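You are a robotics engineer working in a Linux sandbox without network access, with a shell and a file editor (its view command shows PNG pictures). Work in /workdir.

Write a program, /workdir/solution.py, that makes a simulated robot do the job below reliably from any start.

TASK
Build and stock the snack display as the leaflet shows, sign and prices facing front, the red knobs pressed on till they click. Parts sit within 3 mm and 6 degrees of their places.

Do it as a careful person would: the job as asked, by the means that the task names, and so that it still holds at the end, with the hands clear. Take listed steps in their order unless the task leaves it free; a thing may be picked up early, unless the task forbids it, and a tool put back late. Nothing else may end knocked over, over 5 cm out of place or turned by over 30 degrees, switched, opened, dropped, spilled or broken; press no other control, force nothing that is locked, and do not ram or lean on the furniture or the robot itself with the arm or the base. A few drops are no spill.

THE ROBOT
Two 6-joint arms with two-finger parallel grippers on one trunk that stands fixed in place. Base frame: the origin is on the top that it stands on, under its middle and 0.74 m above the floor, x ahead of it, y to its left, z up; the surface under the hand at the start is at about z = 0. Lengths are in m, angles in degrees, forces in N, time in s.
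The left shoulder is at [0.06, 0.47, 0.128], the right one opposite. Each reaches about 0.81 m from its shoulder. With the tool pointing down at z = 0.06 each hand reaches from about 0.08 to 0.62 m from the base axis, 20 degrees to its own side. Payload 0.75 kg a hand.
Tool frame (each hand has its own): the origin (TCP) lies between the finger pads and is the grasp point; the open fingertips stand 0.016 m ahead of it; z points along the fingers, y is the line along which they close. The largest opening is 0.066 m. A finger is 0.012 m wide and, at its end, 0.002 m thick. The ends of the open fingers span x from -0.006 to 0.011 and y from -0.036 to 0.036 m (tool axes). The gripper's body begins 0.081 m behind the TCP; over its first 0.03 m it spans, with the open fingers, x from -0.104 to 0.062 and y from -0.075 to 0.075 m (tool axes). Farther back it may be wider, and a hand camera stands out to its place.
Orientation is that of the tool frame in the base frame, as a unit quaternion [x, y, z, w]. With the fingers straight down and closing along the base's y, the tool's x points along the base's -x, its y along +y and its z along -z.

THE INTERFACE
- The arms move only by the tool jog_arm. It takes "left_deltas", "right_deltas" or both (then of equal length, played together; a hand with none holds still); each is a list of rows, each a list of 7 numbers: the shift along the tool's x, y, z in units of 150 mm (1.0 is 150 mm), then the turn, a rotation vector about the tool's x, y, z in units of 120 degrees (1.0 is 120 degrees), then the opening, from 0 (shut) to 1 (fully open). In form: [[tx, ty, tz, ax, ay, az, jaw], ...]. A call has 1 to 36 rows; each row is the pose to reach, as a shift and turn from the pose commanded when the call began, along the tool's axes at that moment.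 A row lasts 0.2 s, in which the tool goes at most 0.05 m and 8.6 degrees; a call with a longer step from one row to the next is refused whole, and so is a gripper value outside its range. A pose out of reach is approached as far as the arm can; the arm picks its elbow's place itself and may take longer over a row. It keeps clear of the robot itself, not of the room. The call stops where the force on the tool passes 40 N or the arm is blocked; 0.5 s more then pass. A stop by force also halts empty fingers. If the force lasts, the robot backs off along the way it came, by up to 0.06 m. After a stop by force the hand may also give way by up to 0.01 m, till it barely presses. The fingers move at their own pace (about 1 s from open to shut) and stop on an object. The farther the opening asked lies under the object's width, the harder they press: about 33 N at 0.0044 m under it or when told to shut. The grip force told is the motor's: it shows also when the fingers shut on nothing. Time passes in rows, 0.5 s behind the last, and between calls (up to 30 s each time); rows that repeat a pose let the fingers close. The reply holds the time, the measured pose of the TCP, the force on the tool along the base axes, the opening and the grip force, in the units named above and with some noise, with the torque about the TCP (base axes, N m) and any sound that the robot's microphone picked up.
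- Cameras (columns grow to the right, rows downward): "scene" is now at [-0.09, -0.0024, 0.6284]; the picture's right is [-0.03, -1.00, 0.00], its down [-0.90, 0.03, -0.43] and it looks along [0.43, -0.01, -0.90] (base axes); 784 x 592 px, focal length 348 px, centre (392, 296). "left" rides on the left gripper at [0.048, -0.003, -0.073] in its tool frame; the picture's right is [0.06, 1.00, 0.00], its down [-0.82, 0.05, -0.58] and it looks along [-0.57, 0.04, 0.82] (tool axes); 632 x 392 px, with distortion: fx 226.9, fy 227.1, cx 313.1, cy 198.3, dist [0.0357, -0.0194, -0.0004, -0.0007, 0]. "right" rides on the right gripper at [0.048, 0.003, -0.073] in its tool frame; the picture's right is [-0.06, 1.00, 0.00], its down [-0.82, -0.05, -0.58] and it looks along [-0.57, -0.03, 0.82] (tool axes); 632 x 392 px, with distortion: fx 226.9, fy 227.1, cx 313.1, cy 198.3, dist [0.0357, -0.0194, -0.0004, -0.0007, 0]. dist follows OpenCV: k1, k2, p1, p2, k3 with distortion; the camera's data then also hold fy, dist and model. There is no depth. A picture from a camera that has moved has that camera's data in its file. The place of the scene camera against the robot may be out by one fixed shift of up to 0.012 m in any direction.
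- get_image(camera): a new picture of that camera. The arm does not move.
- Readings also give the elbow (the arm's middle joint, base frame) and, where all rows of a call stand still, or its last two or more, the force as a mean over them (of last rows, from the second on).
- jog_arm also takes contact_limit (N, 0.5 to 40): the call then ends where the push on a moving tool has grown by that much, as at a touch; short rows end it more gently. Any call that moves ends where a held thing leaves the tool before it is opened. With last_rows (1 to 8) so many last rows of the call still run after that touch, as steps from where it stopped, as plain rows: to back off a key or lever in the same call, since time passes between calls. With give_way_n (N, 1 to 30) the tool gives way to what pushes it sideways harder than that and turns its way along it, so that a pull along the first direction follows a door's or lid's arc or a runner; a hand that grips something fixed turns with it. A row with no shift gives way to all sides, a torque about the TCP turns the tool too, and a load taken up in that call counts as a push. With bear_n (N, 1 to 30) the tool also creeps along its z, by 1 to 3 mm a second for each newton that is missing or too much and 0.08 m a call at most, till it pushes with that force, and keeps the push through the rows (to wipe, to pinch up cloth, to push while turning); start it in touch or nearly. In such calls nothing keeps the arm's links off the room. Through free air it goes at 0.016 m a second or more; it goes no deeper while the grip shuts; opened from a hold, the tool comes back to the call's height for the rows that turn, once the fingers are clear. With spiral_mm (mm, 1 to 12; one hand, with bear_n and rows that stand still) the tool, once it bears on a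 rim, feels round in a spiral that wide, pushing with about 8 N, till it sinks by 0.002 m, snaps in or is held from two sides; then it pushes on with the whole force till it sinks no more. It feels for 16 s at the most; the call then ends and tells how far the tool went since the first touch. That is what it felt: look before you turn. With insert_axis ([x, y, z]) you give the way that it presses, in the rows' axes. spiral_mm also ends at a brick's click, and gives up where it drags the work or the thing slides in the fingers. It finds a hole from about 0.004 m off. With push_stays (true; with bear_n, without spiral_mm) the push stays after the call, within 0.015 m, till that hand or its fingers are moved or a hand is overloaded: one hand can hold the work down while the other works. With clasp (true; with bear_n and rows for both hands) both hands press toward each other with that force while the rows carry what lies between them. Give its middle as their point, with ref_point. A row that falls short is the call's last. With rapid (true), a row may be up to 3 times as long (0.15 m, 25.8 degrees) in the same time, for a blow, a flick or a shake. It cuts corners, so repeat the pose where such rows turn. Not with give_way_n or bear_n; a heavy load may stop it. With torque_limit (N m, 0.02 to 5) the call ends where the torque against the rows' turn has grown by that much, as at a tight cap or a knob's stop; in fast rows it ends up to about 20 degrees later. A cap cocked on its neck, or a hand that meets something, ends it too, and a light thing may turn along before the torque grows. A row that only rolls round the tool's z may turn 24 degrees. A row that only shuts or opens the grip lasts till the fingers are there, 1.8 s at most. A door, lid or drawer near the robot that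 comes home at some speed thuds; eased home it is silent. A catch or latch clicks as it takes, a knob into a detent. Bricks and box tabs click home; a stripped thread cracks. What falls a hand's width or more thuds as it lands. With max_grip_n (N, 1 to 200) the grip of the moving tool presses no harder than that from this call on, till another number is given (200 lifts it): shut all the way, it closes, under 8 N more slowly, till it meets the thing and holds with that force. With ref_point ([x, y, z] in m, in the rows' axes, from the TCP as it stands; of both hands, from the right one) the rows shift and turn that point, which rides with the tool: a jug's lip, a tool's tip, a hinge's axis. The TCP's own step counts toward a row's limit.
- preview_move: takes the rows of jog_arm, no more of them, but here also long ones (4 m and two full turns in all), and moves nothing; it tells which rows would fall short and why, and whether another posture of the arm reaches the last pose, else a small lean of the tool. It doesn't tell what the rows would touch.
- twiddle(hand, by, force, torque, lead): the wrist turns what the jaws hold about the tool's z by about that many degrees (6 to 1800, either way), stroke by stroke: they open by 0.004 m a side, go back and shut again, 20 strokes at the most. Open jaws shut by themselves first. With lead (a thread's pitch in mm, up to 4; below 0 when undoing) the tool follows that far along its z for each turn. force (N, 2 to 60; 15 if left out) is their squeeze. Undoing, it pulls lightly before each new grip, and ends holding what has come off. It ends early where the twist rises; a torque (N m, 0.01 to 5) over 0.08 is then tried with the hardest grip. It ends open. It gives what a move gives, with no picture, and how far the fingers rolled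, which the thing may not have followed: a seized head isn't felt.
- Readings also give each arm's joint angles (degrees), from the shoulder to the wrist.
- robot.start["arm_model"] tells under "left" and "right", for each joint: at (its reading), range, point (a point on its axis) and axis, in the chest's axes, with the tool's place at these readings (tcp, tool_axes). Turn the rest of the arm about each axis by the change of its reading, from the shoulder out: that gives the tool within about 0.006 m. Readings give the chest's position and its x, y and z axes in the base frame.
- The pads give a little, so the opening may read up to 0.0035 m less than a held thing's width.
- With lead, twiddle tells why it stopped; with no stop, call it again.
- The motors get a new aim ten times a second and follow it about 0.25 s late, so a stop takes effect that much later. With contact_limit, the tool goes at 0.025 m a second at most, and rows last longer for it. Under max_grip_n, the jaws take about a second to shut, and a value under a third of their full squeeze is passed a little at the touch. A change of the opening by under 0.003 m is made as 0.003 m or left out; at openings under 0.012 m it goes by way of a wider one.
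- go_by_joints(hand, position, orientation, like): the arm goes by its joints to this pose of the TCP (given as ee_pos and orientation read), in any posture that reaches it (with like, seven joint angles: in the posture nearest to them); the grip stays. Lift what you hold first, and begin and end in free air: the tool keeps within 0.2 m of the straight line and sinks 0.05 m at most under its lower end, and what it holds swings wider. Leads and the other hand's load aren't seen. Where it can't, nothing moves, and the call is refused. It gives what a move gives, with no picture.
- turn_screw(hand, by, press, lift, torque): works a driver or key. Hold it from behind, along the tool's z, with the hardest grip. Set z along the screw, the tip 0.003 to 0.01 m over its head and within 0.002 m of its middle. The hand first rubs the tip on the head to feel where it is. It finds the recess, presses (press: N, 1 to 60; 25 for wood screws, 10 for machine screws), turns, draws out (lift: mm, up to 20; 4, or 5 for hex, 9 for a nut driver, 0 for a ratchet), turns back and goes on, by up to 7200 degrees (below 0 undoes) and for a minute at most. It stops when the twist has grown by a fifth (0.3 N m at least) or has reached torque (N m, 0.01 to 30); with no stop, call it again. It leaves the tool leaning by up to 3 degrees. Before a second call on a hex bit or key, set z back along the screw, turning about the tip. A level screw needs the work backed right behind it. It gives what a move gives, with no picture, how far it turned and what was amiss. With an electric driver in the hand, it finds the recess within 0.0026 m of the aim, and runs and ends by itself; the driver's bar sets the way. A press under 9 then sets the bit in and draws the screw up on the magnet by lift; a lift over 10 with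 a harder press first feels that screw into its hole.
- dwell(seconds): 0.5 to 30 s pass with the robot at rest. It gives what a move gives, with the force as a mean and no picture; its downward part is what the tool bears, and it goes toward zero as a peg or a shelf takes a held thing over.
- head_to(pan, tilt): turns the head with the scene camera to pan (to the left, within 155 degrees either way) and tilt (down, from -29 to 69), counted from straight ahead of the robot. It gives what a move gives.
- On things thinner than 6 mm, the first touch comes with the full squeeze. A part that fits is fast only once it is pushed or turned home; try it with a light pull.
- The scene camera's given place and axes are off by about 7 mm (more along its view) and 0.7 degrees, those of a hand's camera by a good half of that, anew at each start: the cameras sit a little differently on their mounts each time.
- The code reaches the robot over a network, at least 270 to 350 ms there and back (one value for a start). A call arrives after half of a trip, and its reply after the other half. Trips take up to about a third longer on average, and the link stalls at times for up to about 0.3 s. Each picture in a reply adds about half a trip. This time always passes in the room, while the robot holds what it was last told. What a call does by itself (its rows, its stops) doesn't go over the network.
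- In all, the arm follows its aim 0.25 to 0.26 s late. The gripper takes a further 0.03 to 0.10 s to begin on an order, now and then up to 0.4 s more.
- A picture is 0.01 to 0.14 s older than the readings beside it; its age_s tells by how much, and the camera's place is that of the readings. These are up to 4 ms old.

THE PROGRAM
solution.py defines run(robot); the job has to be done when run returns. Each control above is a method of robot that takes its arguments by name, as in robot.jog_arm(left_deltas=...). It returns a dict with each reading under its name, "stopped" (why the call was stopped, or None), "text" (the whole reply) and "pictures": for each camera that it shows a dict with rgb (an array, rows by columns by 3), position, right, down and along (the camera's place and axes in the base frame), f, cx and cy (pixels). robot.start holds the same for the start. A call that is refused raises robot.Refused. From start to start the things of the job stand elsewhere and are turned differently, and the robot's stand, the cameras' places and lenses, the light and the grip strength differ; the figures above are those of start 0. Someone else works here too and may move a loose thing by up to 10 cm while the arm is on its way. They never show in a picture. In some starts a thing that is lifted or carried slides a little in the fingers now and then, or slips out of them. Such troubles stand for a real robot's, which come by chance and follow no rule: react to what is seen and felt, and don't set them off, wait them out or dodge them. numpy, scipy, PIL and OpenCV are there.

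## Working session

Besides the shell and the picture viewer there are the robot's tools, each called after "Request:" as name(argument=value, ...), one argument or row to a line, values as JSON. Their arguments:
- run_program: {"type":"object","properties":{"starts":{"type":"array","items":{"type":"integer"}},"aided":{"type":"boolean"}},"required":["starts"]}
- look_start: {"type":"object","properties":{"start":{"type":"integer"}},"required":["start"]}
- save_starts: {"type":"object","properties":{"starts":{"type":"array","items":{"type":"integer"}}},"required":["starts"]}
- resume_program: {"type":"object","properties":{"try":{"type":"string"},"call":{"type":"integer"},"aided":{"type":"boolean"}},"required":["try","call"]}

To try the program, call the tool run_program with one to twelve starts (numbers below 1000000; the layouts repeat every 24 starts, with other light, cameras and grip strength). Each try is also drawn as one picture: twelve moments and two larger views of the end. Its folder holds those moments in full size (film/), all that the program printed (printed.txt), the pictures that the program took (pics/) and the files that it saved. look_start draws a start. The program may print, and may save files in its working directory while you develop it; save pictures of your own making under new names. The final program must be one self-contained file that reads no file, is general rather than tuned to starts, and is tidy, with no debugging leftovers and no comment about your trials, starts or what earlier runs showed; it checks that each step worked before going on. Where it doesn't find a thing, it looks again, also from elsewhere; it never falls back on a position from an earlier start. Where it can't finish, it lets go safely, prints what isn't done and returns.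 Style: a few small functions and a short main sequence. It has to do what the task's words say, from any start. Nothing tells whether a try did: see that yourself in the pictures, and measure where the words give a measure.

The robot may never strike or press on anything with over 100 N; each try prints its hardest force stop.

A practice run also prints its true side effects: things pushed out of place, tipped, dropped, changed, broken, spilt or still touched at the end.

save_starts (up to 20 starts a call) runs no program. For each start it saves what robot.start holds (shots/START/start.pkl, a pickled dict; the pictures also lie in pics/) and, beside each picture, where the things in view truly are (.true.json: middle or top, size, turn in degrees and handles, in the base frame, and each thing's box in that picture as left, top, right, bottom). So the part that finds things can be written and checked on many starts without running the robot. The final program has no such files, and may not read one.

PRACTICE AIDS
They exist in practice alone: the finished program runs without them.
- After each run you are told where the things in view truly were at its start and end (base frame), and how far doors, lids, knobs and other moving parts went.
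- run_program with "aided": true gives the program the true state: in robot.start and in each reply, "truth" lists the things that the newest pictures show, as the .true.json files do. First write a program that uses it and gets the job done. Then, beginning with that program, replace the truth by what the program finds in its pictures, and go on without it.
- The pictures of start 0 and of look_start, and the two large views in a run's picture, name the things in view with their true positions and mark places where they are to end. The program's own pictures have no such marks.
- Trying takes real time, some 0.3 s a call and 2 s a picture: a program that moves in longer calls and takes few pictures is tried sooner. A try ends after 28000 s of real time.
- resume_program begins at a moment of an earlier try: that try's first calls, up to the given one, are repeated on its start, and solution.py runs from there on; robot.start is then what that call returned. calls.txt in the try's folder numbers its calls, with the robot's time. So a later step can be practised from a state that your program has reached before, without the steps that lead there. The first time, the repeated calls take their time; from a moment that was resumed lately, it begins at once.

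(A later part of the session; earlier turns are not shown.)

View /workdir/v/lay0.jpg

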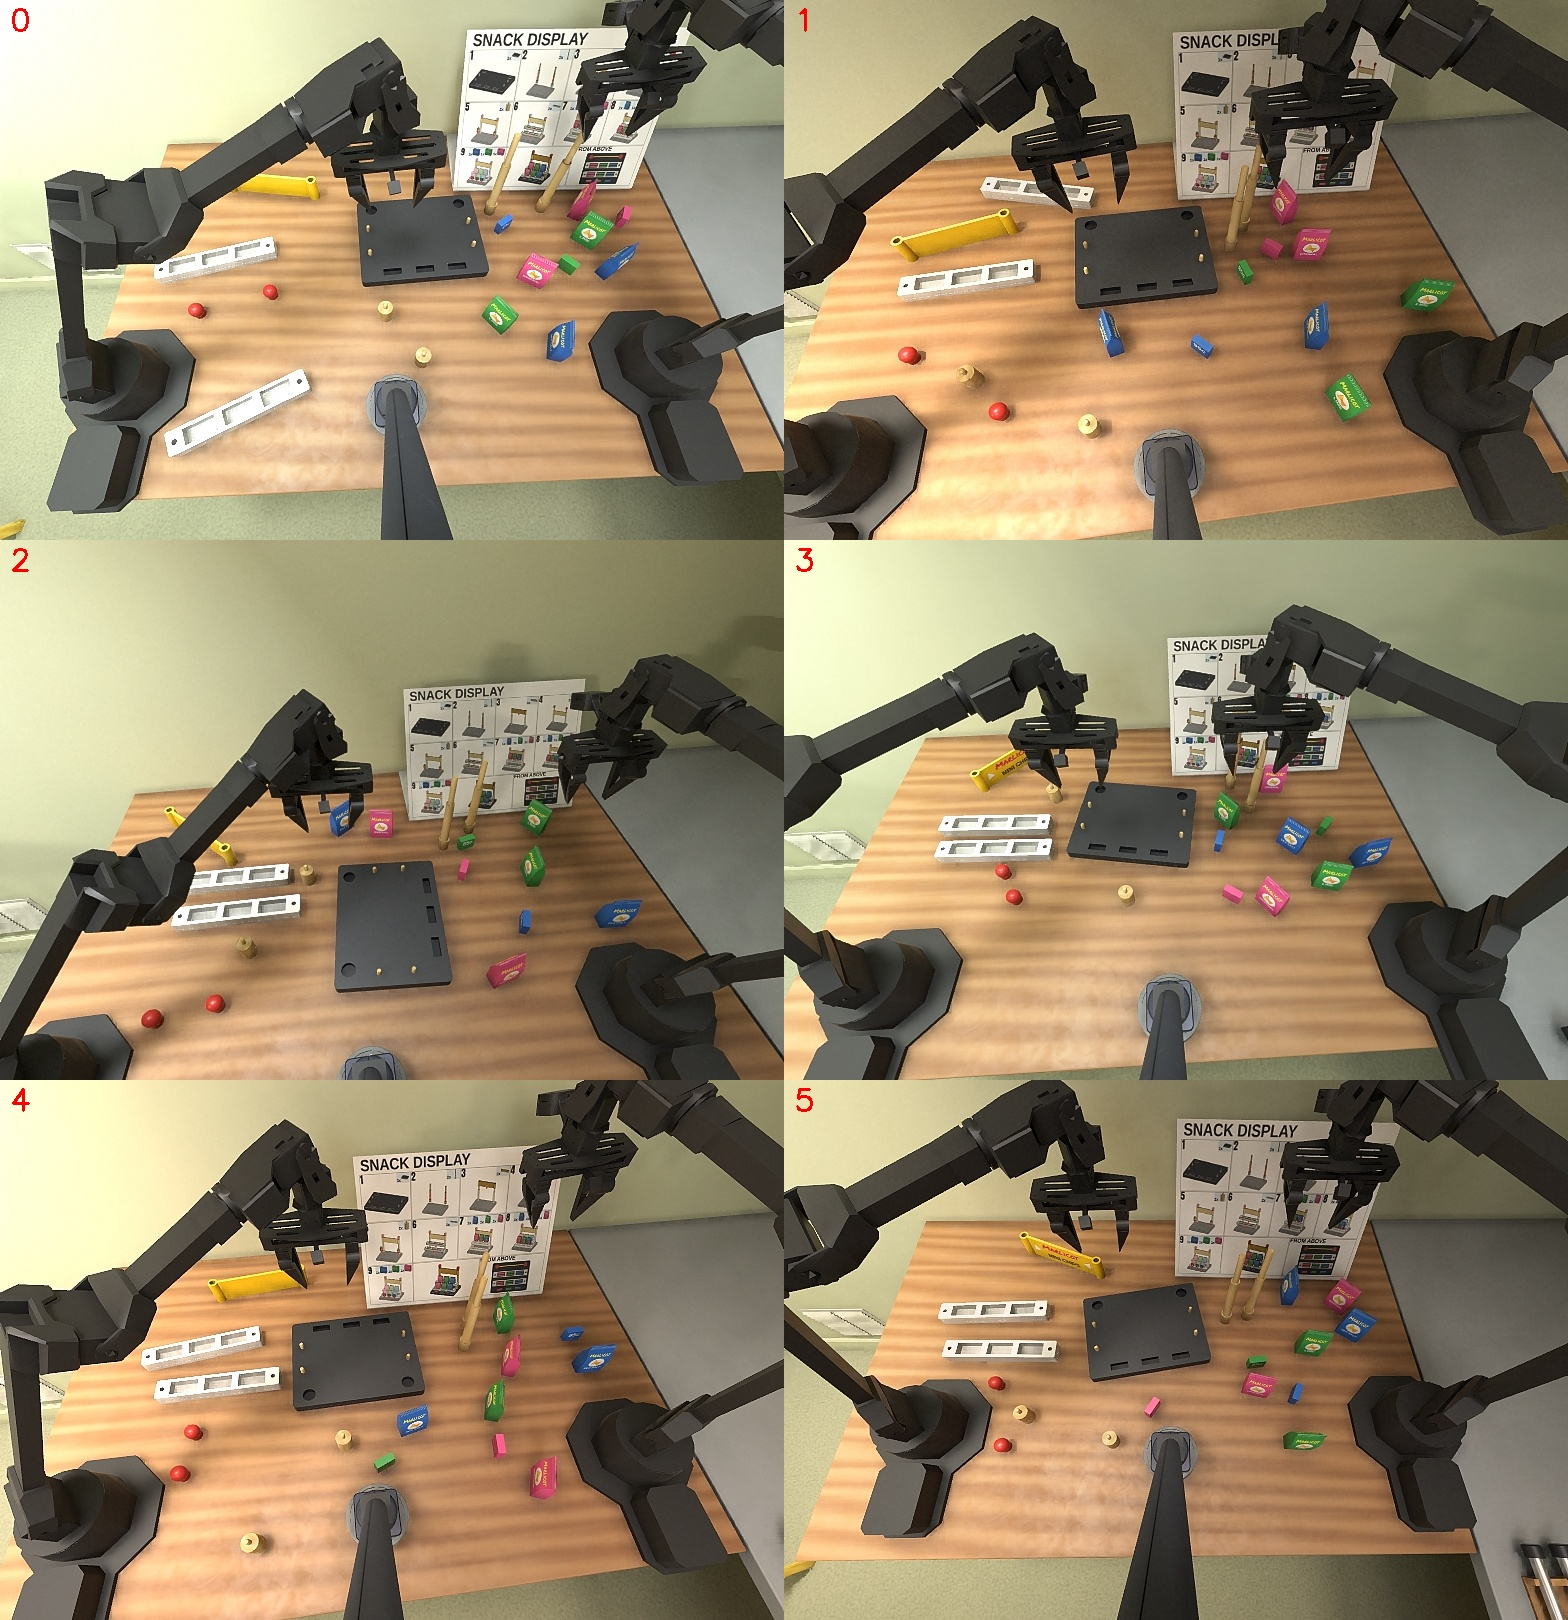

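View /workdir/v/lay1.jpg

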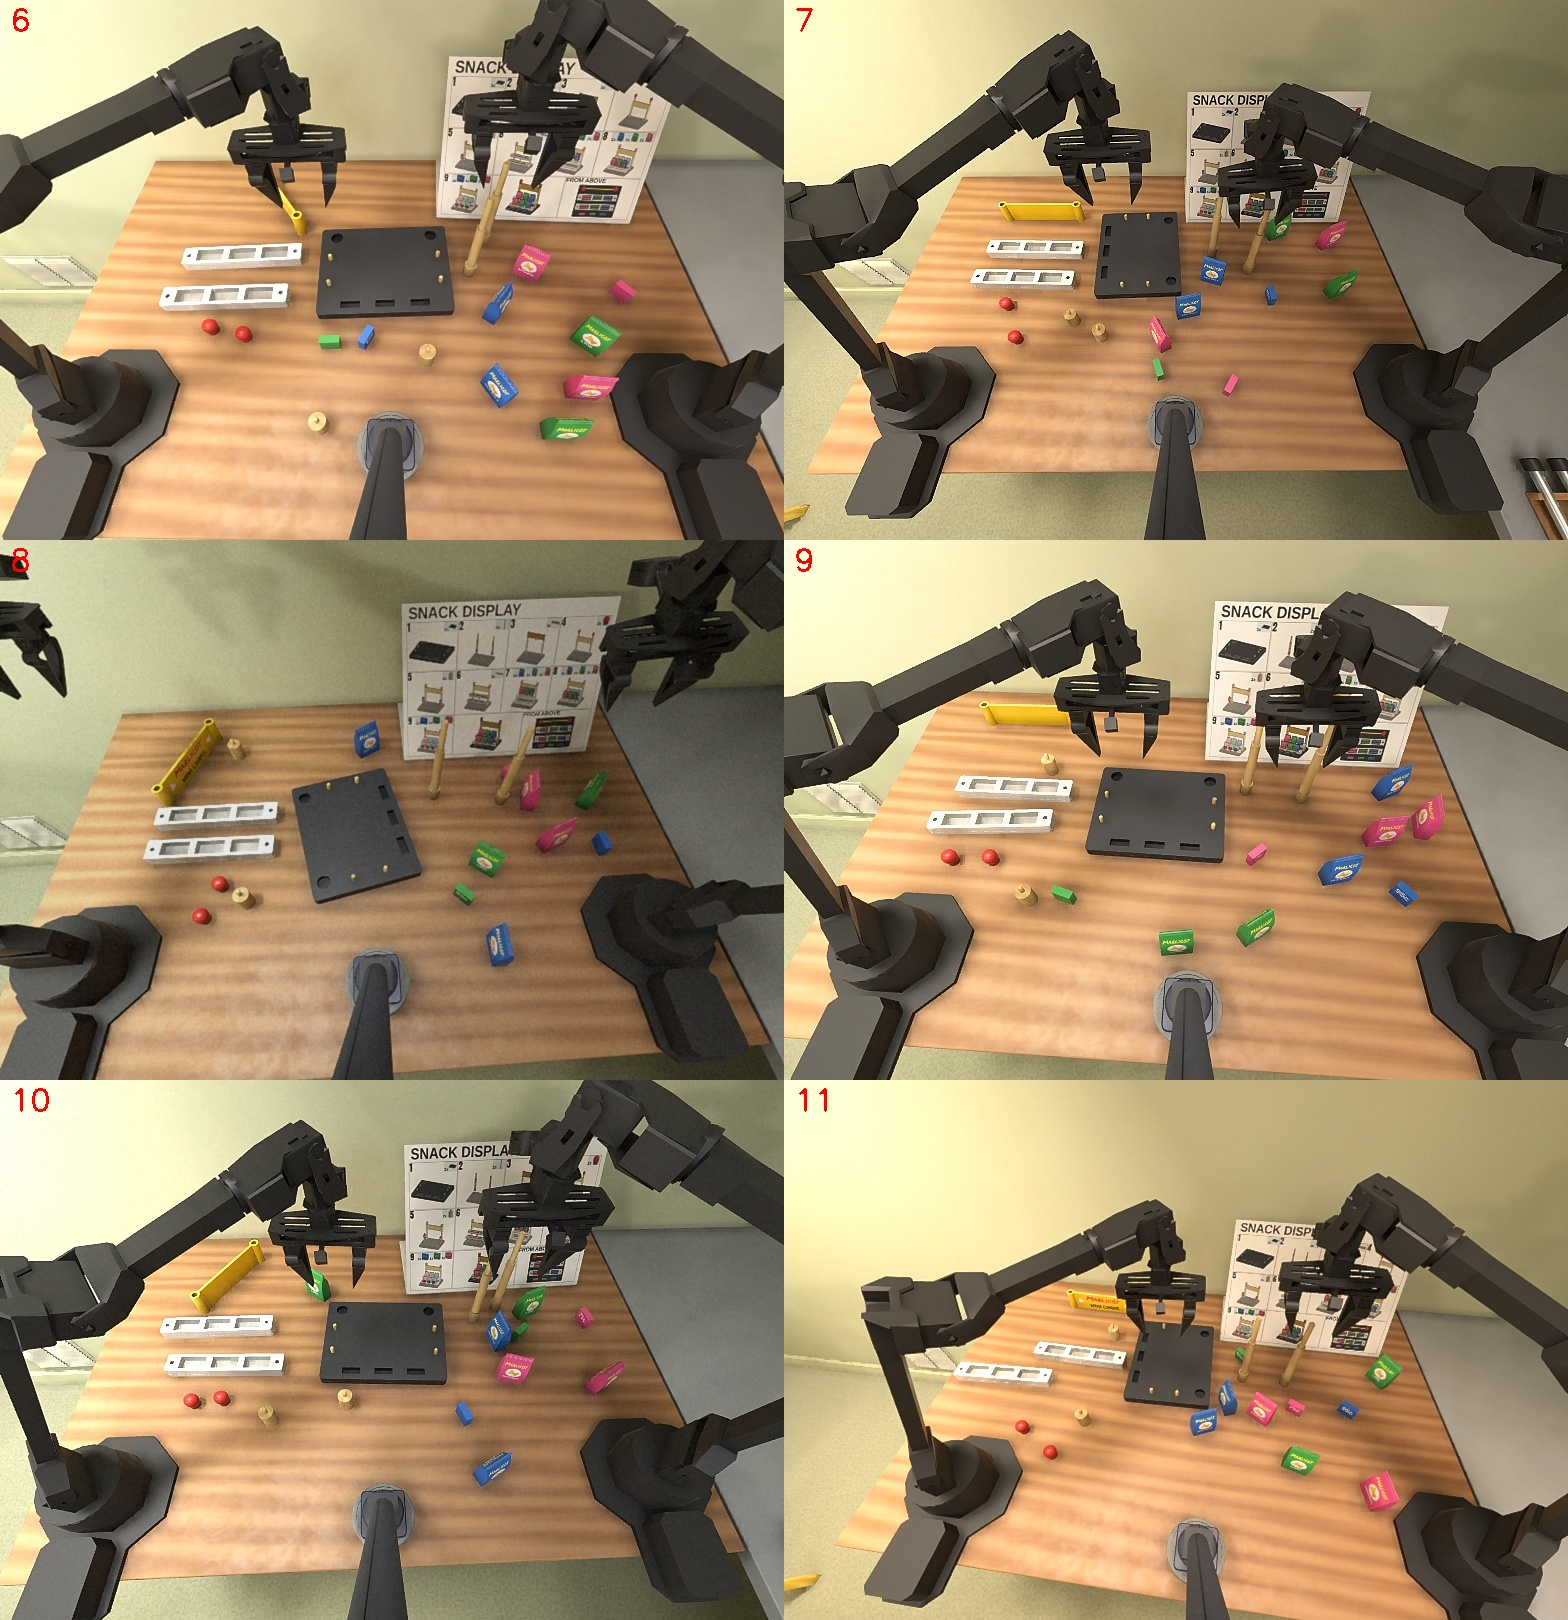

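View /workdir/v/lay2.jpg

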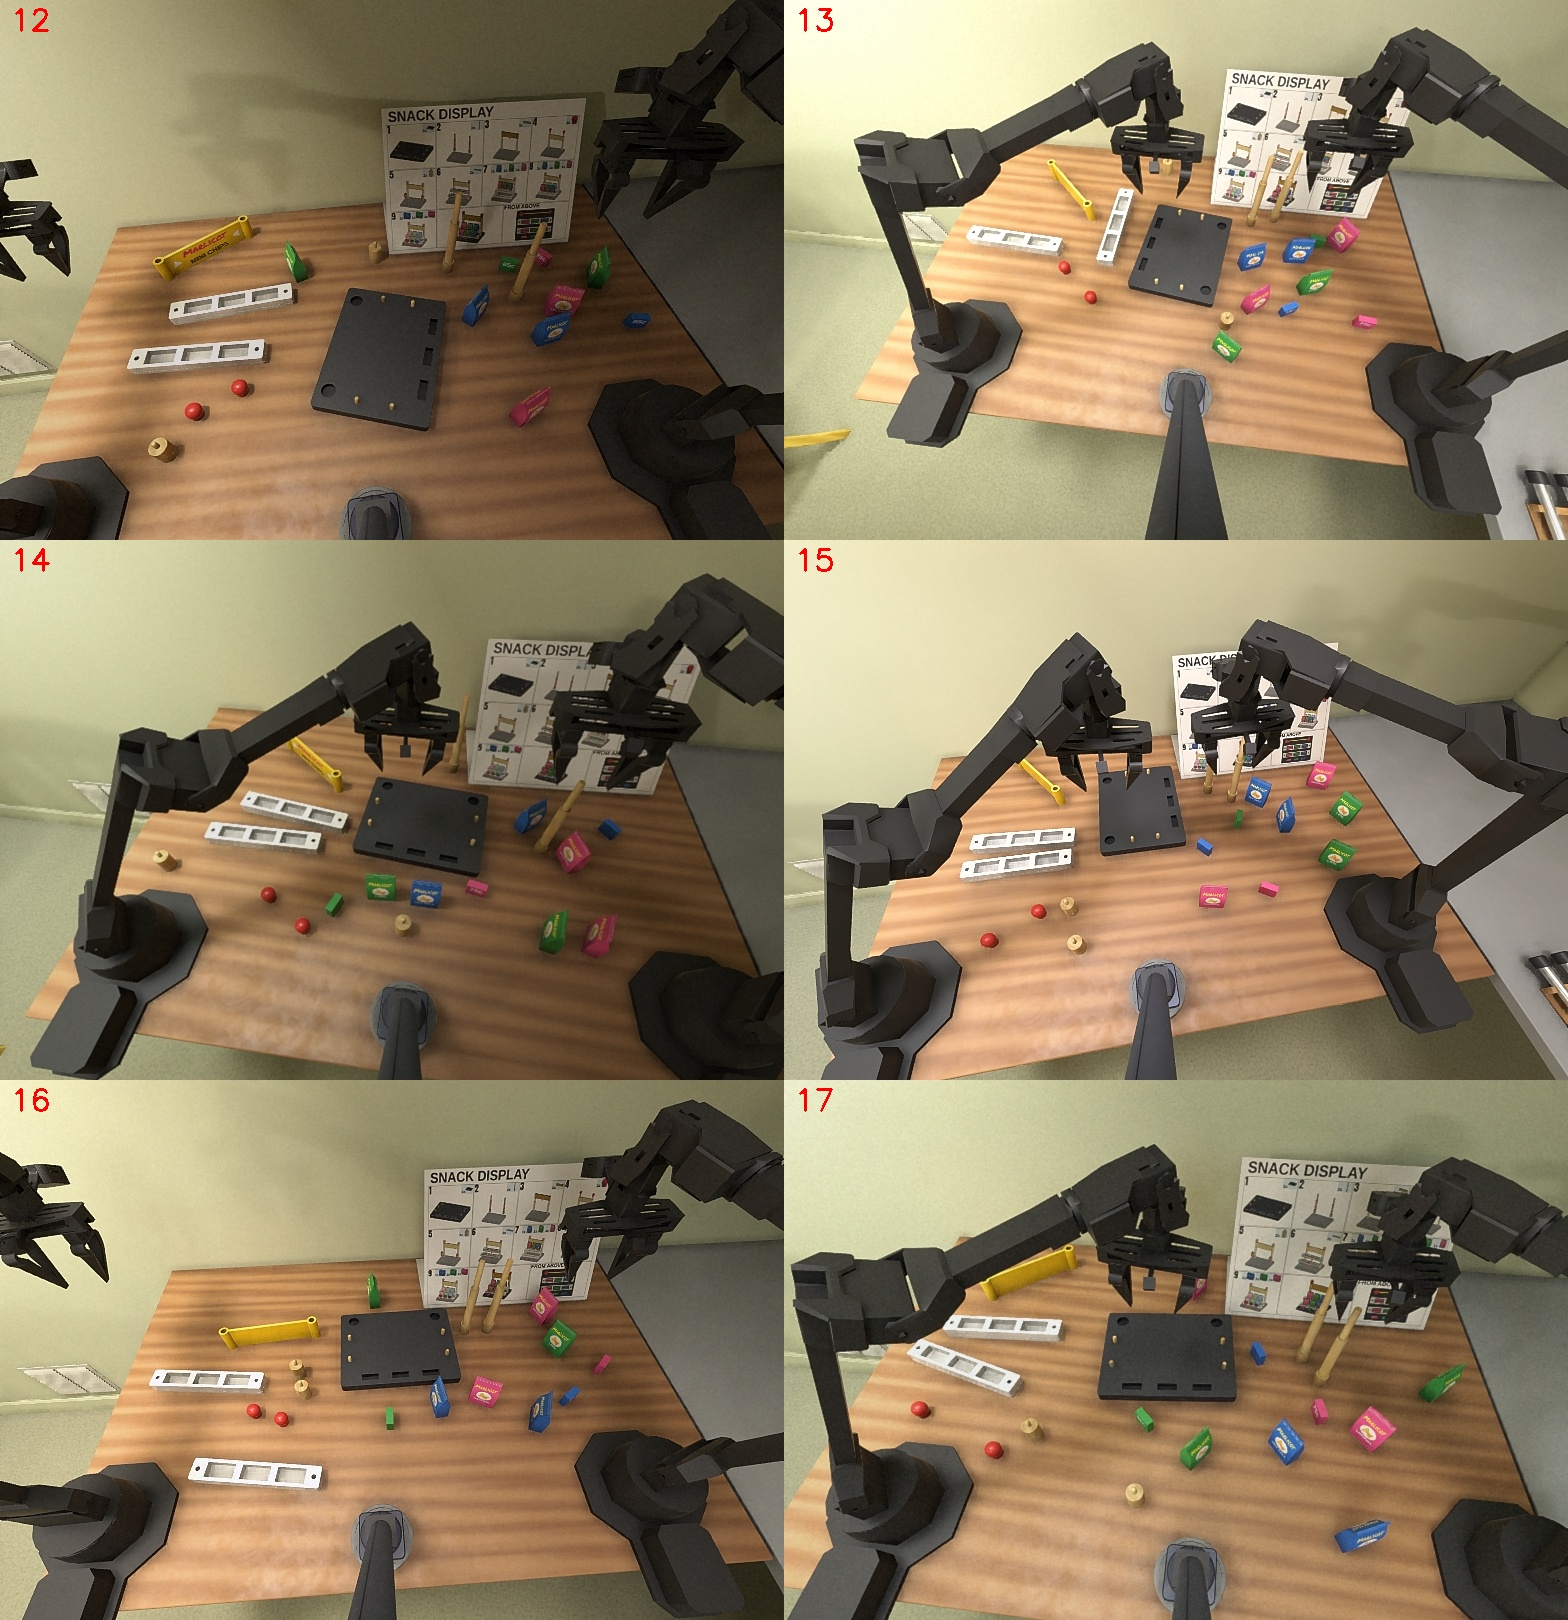

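View /workdir/v/lay3.jpg

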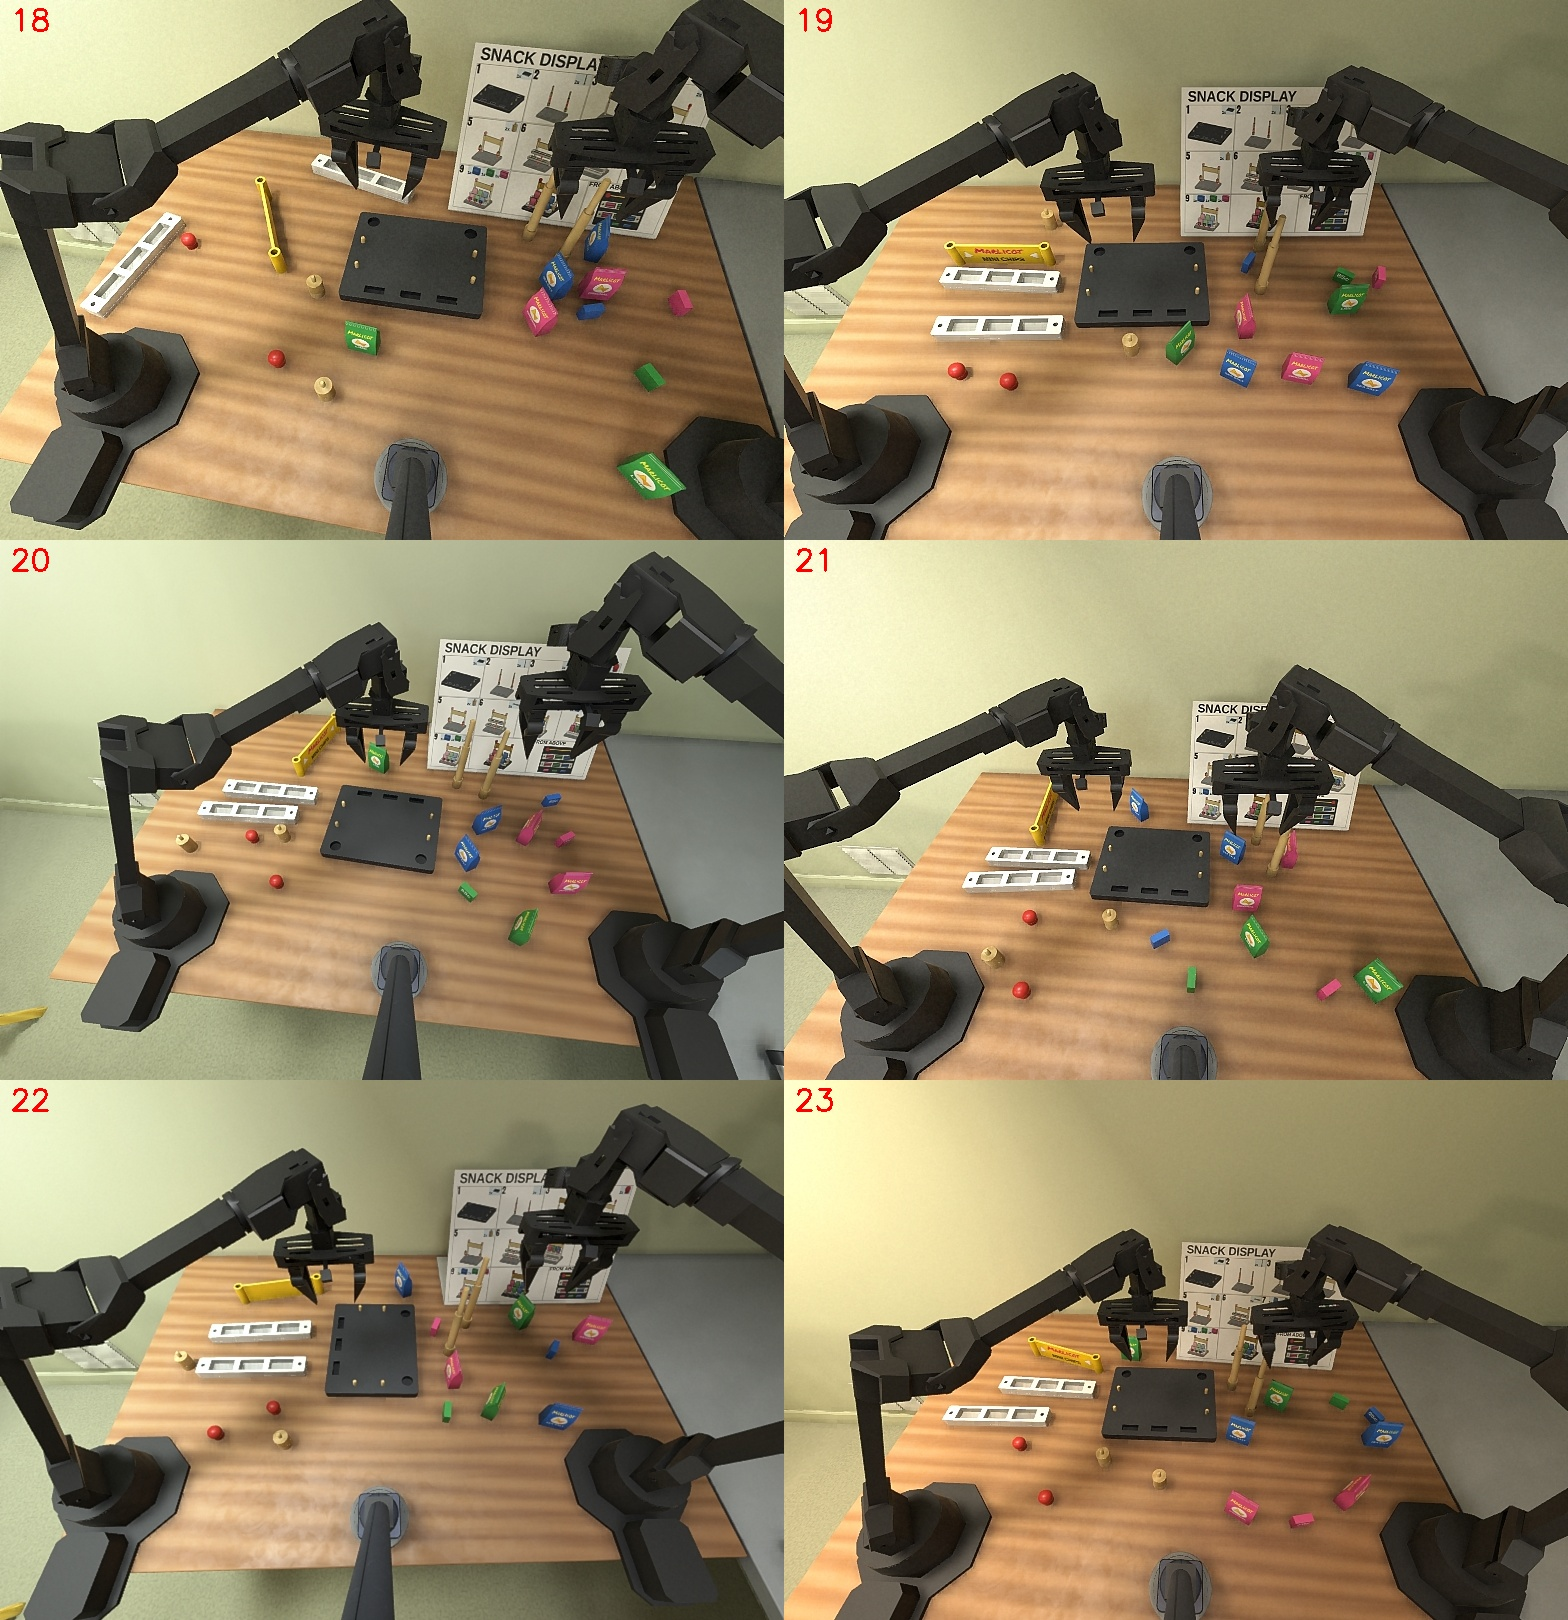

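```bash
cd /workdir; python3 -c "
import json
for s in range(24):
    T=json.load(open(f'shots/{s}/pics/000_scene.true.json'))['things']
    print(s,[(t['centre'][:2]) for t in T if 'mast' in t['name']], [(t['centre'][:2],t['yaw']) for t in T if 'header' in t['name']])
"
cat > solution.py <<'EOF'
import numpy as np, time
from scipy.spatial.transform import Rotation as Rot

def run(robot):
    print([a for a in dir(robot) if not a.startswith('__')])
    st = robot.start
    cmd = {h: [np.array(st[h+'_ee_pos']), Rot.from_quat(st[h+'_orientation'])] for h in ('left','right')}
    def move(h, p, R, jaw=1.0, **kw):
        p0, R0 = cmd[h]
        d = R0.inv().apply(np.array(p)-p0); w = (R0.inv()*R).as_rotvec(degrees=True)
        n = int(max(1, np.ceil(np.linalg.norm(d)/0.03), np.ceil(np.linalg.norm(w)/7)))
        rows = [list(d*k/n/0.15)+list(w*k/n/120)+[jaw] for k in list(range(1,n+1))+[n]]
        r = robot.jog_arm(**{h+'_deltas': rows}, **kw)
        cmd[h] = [np.array(p), R]
        print('cmd', p, R.as_quat().round(4)); print(r['text']); print(list(r.keys()), list(r['pictures']))
        return r
    D = Rot.from_quat([0,1,0,0])
    def pitched(a): return Rot.from_euler('y', -a, degrees=True)*D
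    p = cmd['right'][0].copy(); p[2]=0.32
    move('right', p, D)
    move('right', [0.36,-0.35,0.34], pitched(40))
    r = robot.get_image(camera='right'); print(r['text']); print(r.keys())
    for y in (-0.24,-0.34,-0.44):
        move('right', [0.45,y,0.29], pitched(40))
        robot.get_image(camera='right')
    move('right', [0.3,-0.55,0.36], D)
    r = robot.head_to(pan=-25, tilt=38); print(r['text'], list(r['pictures']))
    robot.get_image(camera='scene')
    r = robot.preview_move(right_deltas=[[0,0,0,0,0,1,1],[-4,0,0,0,0,1,1]]); print(r)
EOF
```

```text
0 [[0.423, -0.231], [0.425, -0.349]] [([0.5, 0.264], 81.0)]
1 [[0.391, -0.165], [0.44, -0.2]] [([0.467, 0.365], 103.0)]
2 [[0.443, -0.209], [0.484, -0.281]] [([0.526, 0.34], 48.0)]
3 [[0.491, -0.168], [0.413, -0.202]] [([0.588, 0.368], -45.0)]
4 [[0.382, -0.239], [0.327, -0.221]] [([0.546, 0.22], 97.0)]
5 [[0.308, -0.127], [0.318, -0.177]] [([0.477, 0.261], -113.0)]
6 [[0.336, -0.153], [0.417, -0.19]] [([0.524, 0.257], 34.0)]
7 [[0.417, -0.096], [0.361, -0.181]] [([0.543, 0.357], 90.0)]
8 [[0.373, -0.136], [0.35, -0.276]] [([0.48, 0.387], -20.0)]
9 [[0.43, -0.103], [0.415, -0.216]] [([0.612, 0.399], 91.0)]
10 [[0.426, -0.219], [0.456, -0.273]] [([0.555, 0.352], 148.0)]
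11 [[0.4, -0.185], [0.4, -0.081]] [([0.607, 0.327], -93.0)]
12 [[0.474, -0.213], [0.375, -0.333]] [([0.594, 0.314], -56.0)]
13 [[0.466, -0.131], [0.488, -0.193]] [([0.509, 0.362], 44.0)]
14 [[0.559, -0.061], [0.352, -0.247]] [([0.526, 0.277], -130.0)]
15 [[0.432, -0.252], [0.472, -0.197]] [([0.573, 0.255], 37.0)]
16 [[0.444, -0.22], [0.444, -0.275]] [([0.45, 0.236], 96.0)]
17 [[0.421, -0.19], [0.368, -0.219]] [([0.583, 0.413], 128.0)]
18 [[0.486, -0.171], [0.435, -0.232]] [([0.417, 0.344], -153.0)]
19 [[0.381, -0.178], [0.499, -0.192]] [([0.465, 0.367], -91.0)]
20 [[0.473, -0.111], [0.445, -0.179]] [([0.567, 0.277], -19.0)]
21 [[0.382, -0.192], [0.479, -0.166]] [([0.548, 0.384], 4.0)]
22 [[0.365, -0.166], [0.45, -0.219]] [([0.556, 0.258], 100.0)]
23 [[0.443, -0.118], [0.365, -0.155]] [([0.515, 0.33], -107.0)]
```

Request:
run_program(
  starts=[9],
  aided=true,
)

```text
start 9: the program ran to its end; ended at 18 s after 13 calls; force stops 0; side effects: none; picture: runs/004_start9/film.png
truly, at the start (base frame, m): display plinth middle [0.359, 0.072, 0.018], turned -91.0 degrees; riser middle [0.164, 0.288, 0.027], turned -64.0 degrees; bag shelf middle [0.318, 0.401, 0.012], turned -86.0 degrees; pink mini bag middle [0.322, -0.352, 0.04], turned -80.0 degrees; green mini bag middle [0.096, 0.022, 0.04], turned -82.0 degrees; blue mini bag middle [0.238, -0.257, 0.04], turned -76.0 degrees; sign mast middle [0.43, -0.103, 0.104], turned -95.0 degrees; riser middle [0.464, 0.318, 0.027], turned 145.0 degrees; bag shelf middle [0.402, 0.378, 0.012], turned -90.0 degrees; pink mini bag middle [0.355, -0.442, 0.04], turned -10.0 degrees; green mini bag middle [0.126, -0.105, 0.04], turned -55.0 degrees; blue mini bag middle [0.44, -0.394, 0.04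], turned 117.0 degrees; sign mast middle [0.415, -0.216, 0.104], turned -66.0 degrees; header sign middle [0.612, 0.399, 0.028], turned 91.0 degrees; pink price tag middle [0.269, -0.115, 0.016], turned -48.0 degrees; green price tag middle [0.169, 0.224, 0.016], turned 73.0 degrees
truly, at the end (base frame, m): display plinth middle [0.359, 0.072, 0.018], turned -91.0 degrees; bag shelf middle [0.318, 0.401, 0.012], turned -86.0 degrees; pink mini bag middle [0.322, -0.352, 0.04], turned -80.0 degrees; blue mini bag middle [0.238, -0.257, 0.04], turned -76.0 degrees; sign mast middle [0.43, -0.103, 0.104], turned -95.0 degrees; riser middle [0.464, 0.318, 0.027], turned 145.0 degrees; bag shelf middle [0.402, 0.378, 0.012], turned -90.0 degrees; pink mini bag middle [0.355, -0.442, 0.04], turned -10.0 degrees; green mini bag middle [0.126, -0.105, 0.04], turned -55.0 degrees; blue mini bag middle [0.44, -0.394, 0.04], turned 117.0 degrees; sign mast middle [0.415, -0.216, 0.104], turned -66.0 degrees; header sign middle [0.612, 0.399, 0.028], turned 91.0 degrees; pink price tag middle [0.269, -0.115, 0.016], turned -48.0 degrees; blue price tag middle [0.205, -0.366, 0.016], turned -141.0 degrees; mast knob middle [0.237, 0.378, 0.016], turned 57.0 degrees; mast knob middle [0.233, 0.453, 0.016], turned -86.0 degrees
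re reaches the last pose from here)', 'right hand would fall short': 'row 2 (row 2: joint 5 at its end (1 is at the shoulder); short by 0.437 m and 0.0 degrees; no clear posture reaches the last pose from here)', 'truth': [{'name': 'display plinth', 'centre': [0.359, 0.072, 0.018], 'size': [0.26, 0.204, 0.036], 'yaw': -91.0, 'tilt': 0, 'foot_top_z': [0.0, 0.036]}, {'name': 'bag shelf', 'centre': [0.318, 0.401, 0.012], 'size': [0.24, 0.04, 0.024], 'yaw': -86.0, 'tilt': 0, 'foot_top_z': [0.0, 0.024]}, {'name': 'pink mini bag', 'centre': [0.322, -0.352, 0.04], 'size': [0.052, 0.026, 0.08], 'yaw': -80.0, 'tilt': 0, 'foot_top_z': [0.0, 0.08]}, {'name': 'blue mini bag', 'centre': [0.238, -0.257, 0.04], 'size': [0.052, 0.026, 0.08], 'yaw': -76.0, 'tilt': 0, 'foot_top_z': [0.0, 0.08]}, {'name': 'sign mast', 'centre': [0.43, -0.103, 0.104], 'size': [0.024, 0.024, 0.208], 'yaw': -95.0, 'tilt': 0, 'foot_top_z': [0.0, 0.208]}, {'name': 'riser', 'centre': [0.464, 0.318, 0.027], 'size': [0.028, 0.028, 0.054], 'yaw': 145.0, 'tilt': 0, 'foot_top_z': [0.0, 0.054]}, {'name': 'bag shelf', 'centre': [0.402, 0.378, 0.012], 'size': [0.24, 0.04, 0.024], 'yaw': -90.0, 'tilt': 0, 'foot_top_z': [0.0, 0.024]}, {'name': 'pink mini bag', 'centre': [0.355, -0.442, 0.04], 'size': [0.052, 0.026, 0.08], 'yaw': -10.0, 'tilt': 0, 'foot_top_z': [0.0, 0.08]}, {'name': 'green mini bag', 'centre': [0.126, -0.105, 0.04], 'size': [0.052, 0.026, 0.08], 'yaw': -55.0, 'tilt': 0, 'foot_top_z': [0.0, 0.08]}, {'name': 'blue mini bag', 'centre': [0.44, -0.394, 0.04], 'size': [0.052, 0.026, 0.08], 'yaw': 117.0, 'tilt': 0, 'foot_top_z': [0.0, 0.08]}, {'name': 'sign mast', 'centre': [0.415, -0.216, 0.104], 'size': [0.024, 0.024, 0.208], 'yaw': -66.0, 'tilt': 0, 'foot_top_z': [0.0, 0.208]}, {'name': 'header sign', 'centre':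 [0.612, 0.399, 0.028], 'size': [0.218, 0.022, 0.055], 'yaw': 91.0, 'tilt': 0, 'foot_top_z': [0.0, 0.055]}, {'name': 'pink price tag', 'centre': [0.269, -0.115, 0.016], 'size': [0.036, 0.014, 0.032], 'yaw': -48.0, 'tilt': 0, 'foot_top_z': [0.0, 0.032]}, {'name': 'blue price tag', 'centre': [0.205, -0.366, 0.016], 'size': [0.036, 0.014, 0.032], 'yaw': -141.0, 'tilt': 0, 'foot_top_z': [0.0, 0.032]}, {'name': 'mast knob', 'centre': [0.237, 0.378, 0.016], 'size': [0.027, 0.027, 0.032], 'yaw': 57.0, 'tilt': 0, 'foot_top_z': [0.0, 0.032]}, {'name': 'mast knob', 'centre': [0.233, 0.453, 0.016], 'size': [0.027, 0.027, 0.032], 'yaw': -86.0, 'tilt': 0, 'foot_top_z': [0.0, 0.032]}], 'pictures': {}}
```

```bash
cd /workdir/runs/004_start9; ls . pics film; cat calls.txt; cut -c1-600 printed.txt | grep -v -e chest -e elbow -e torque -e '^left' | head -120
```

```text
.:
calls.txt
film
film.png
pics
printed.txt
solution.py

film:
00_0s.png
01_0s.png
02_7s.png
03_7s.png
04_7s.png
05_12s.png
06_12s.png
07_17s.png
08_17s.png
09_17s.png
10_18s.png
11_18s.png

pics:
000_left.json
000_left.png
000_right.json
000_right.png
000_scene.json
000_scene.png
003_right.json
003_right.png
006_right.json
006_right.png
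008_right.json
008_right.png
010_right.json
010_right.png
014_scene.json
014_scene.png
1 1.8 s jog_arm
2 4.3 s jog_arm
3 4.7 s get_image
4 7.1 s jog_arm
5 7.5 s get_image
6 9.5 s jog_arm
7 9.9 s get_image
8 12.0 s jog_arm
9 12.4 s get_image
10 15.0 s jog_arm
11 16.7 s head_to
12 17.1 s get_image
13 17.7 s preview_move
['Refused', '_answer', '_n', 'start']
cmd [ 0.3222 -0.1466  0.32  ] [0. 1. 0. 0.]
time: 1.8
right_ee_pos: [0.3205, -0.1483, 0.3237]
right_orientation: [0.0, 1.0, 0.003, 0.002]
right_contact_force: [-4.4, -6.6, -5.4]
right_width: 0.0659
right_finger_force: 0.1
right_joint angles: [51.0, 15.9, 0.0, 49.9, 0.1, 114.0, 50.9]
right joints allow a turn about the tool's z of: [120.0, -220.0]
head pan, tilt: [3.6, 58.4]
cmd [0.36, -0.35, 0.34] [0.     0.9397 0.     0.342 ]
time: 4.3
right_ee_pos: [0.3606, -0.3476, 0.3367]
right_orientation: [0.0, 0.942, 0.002, 0.335]
right_contact_force: [3.5, 2.5, 3.0]
right_width: 0.0659
right_finger_force: 0.0
right_joint angles: [34.9, -26.3, 0.0, 103.2, -22.3, 70.6, 36.1]
right joints allow a turn about the tool's z of: [140.0, -210.0]
head pan, tilt: [3.6, 58.4]
taken
dict_keys(['stopped', 'text', 'taken', 'truth', 'pictures'])
cmd [0.45, -0.24, 0.29] [0.     0.9397 0.     0.342 ]
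time: 7.1
right_ee_pos: [0.4475, -0.2439, 0.2903]
right_orientation: [0.0, 0.941, 0.001, 0.339]
right_contact_force: [-2.8, -3.0, -2.6]
right_width: 0.0659
right_finger_force: 0.0
right_joint angles: [41.0, -2.8, 0.0, 90.2, -27.8, 63.5, 47.1]
right joints allow a turn about the tool's z of: [120.0, -220.0]
head pan, tilt: [3.6, 58.4]
cmd [0.45, -0.34, 0.29] [0.     0.9397 0.     0.342 ]
time: 9.5
right_ee_pos: [0.4539, -0.3392, 0.2871]
right_orientation: [-0.001, 0.942, 0.002, 0.335]
right_contact_force: [4.4, 3.1, 1.4]
right_width: 0.0659
right_finger_force: 0.0
right_joint angles: [26.0, -11.6, 0.0, 100.0, -19.1, 56.9, 31.4]
right joints allow a turn about the tool's z of: [140.0, -200.0]
head pan, tilt: [3.6, 58.4]
cmd [0.45, -0.44, 0.29] [0.     0.9397 0.     0.342 ]
time: 12.0
right_ee_pos: [0.4537, -0.4397, 0.2872]
right_orientation: [0.001, 0.943, 0.006, 0.334]
right_contact_force: [5.6, 0.6, 3.6]
right_width: 0.0659
right_finger_force: 0.0
right_joint angles: [6.0, -16.9, 0.0, 105.0, -4.0, 53.1, 7.3]
right joints allow a turn about the tool's z of: [160.0, -180.0]
head pan, tilt: [3.6, 58.4]
cmd [0.3, -0.55, 0.36] [0. 1. 0. 0.]
time: 15.0
right_ee_pos: [0.298, -0.5528, 0.36]
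right_orientation: [0.001, 1.0, 0.01, 0.004]
right_contact_force: [-2.0, 2.0, -4.9]
right_width: 0.0659
right_finger_force: 0.2
right_joint angles: [-20.3, -15.0, 0.0, 80.1, 1.4, 114.9, -19.6]
right joints allow a turn about the tool's z of: [190.0, -150.0]
head pan, tilt: [3.6, 58.4]
time: 16.7
right_ee_pos: [0.298, -0.553, 0.3603]
right_orientation: [0.001, 1.0, 0.01, 0.005]
right_contact_force: [-2.3, 0.2, -3.5]
right_width: 0.0659
right_finger_force: 0.1
right_joint angles: [-20.3, -15.0, 0.0, 80.0, 1.4, 114.9, -19.6]
head pan, tilt: [-24.9, 38.1] []
{'stopped': None, 'text': 'right hand would fall short: row 2 (row 2: joint 5 at its end (1 is at the shoulder); short by 0.437 m and 0.0 degrees; no clear posture reaches the last pose from here)', 'right hand would fall short': 'row 2 (row 2: joint 5 at its end (1 is at the shoulder); short by 0.437 m and 0.0 degrees; no clear posture reaches the last pose from here)', 'truth': [{'name': 'display plinth', 'centre': [0.359, 0.072, 0.018], 'size': [0.26, 0.204, 0.036], 'yaw': -91.0, 'tilt': 0, 'foot_top_z': [0.0, 0.036]}, {'name': 'bag shelf', 'centre': [0.318, 0.401, 0.012], 'size': [0.24, 0.
```

View /workdir/runs/004_start9/film.png

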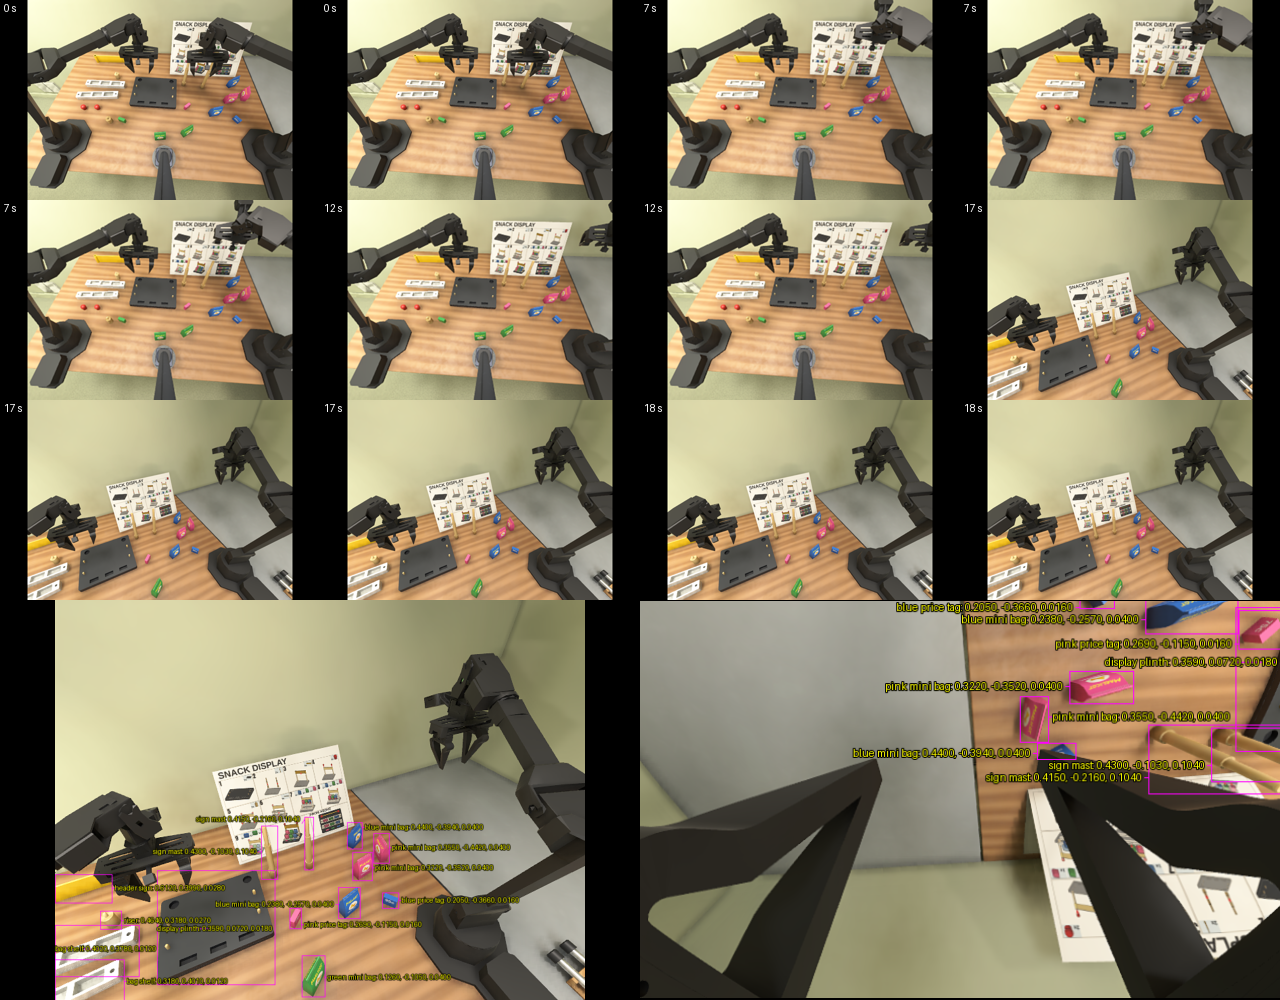

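```bash
cd /workdir/runs/004_start9; grep "^\['stopped" printed.txt | head -2; python3 -c "
import cv2, numpy as np
ims=[cv2.resize(cv2.imread(f'pics/{n}_right.png')[::-1,::-1],None,fx=1.5,fy=1.5,interpolation=cv2.INTER_CUBIC) for n in ('003','006','008','010')]
cv2.imwrite('/workdir/v/a.png',np.vstack([np.hstack(ims[:2]),np.hstack(ims[2:])]))
"
```

```text
['stopped', 'text', 'time', 'left_ee_pos', 'left_orientation', 'left_contact_force', 'left_ft_torque', 'left_width', 'left_finger_force', 'left_joint angles', 'left_elbow', 'right_ee_pos', 'right_orientation', 'right_contact_force', 'right_ft_torque', 'right_width', 'right_finger_force', 'right_joint angles', 'right_elbow', "right joints allow a turn about the tool's z of", 'chest position', 'chest axes', 'head pan, tilt', 'truth', 'pictures'] []
['stopped', 'text', 'time', 'left_ee_pos', 'left_orientation', 'left_contact_force', 'left_ft_torque', 'left_width', 'left_finger_force', 'left_joint angles', 'left_elbow', 'right_ee_pos', 'right_orientation', 'right_contact_force', 'right_ft_torque', 'right_width', 'right_finger_force', 'right_joint angles', 'right_elbow', "right joints allow a turn about the tool's z of", 'chest position', 'chest axes', 'head pan, tilt', 'truth', 'pictures'] []
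```

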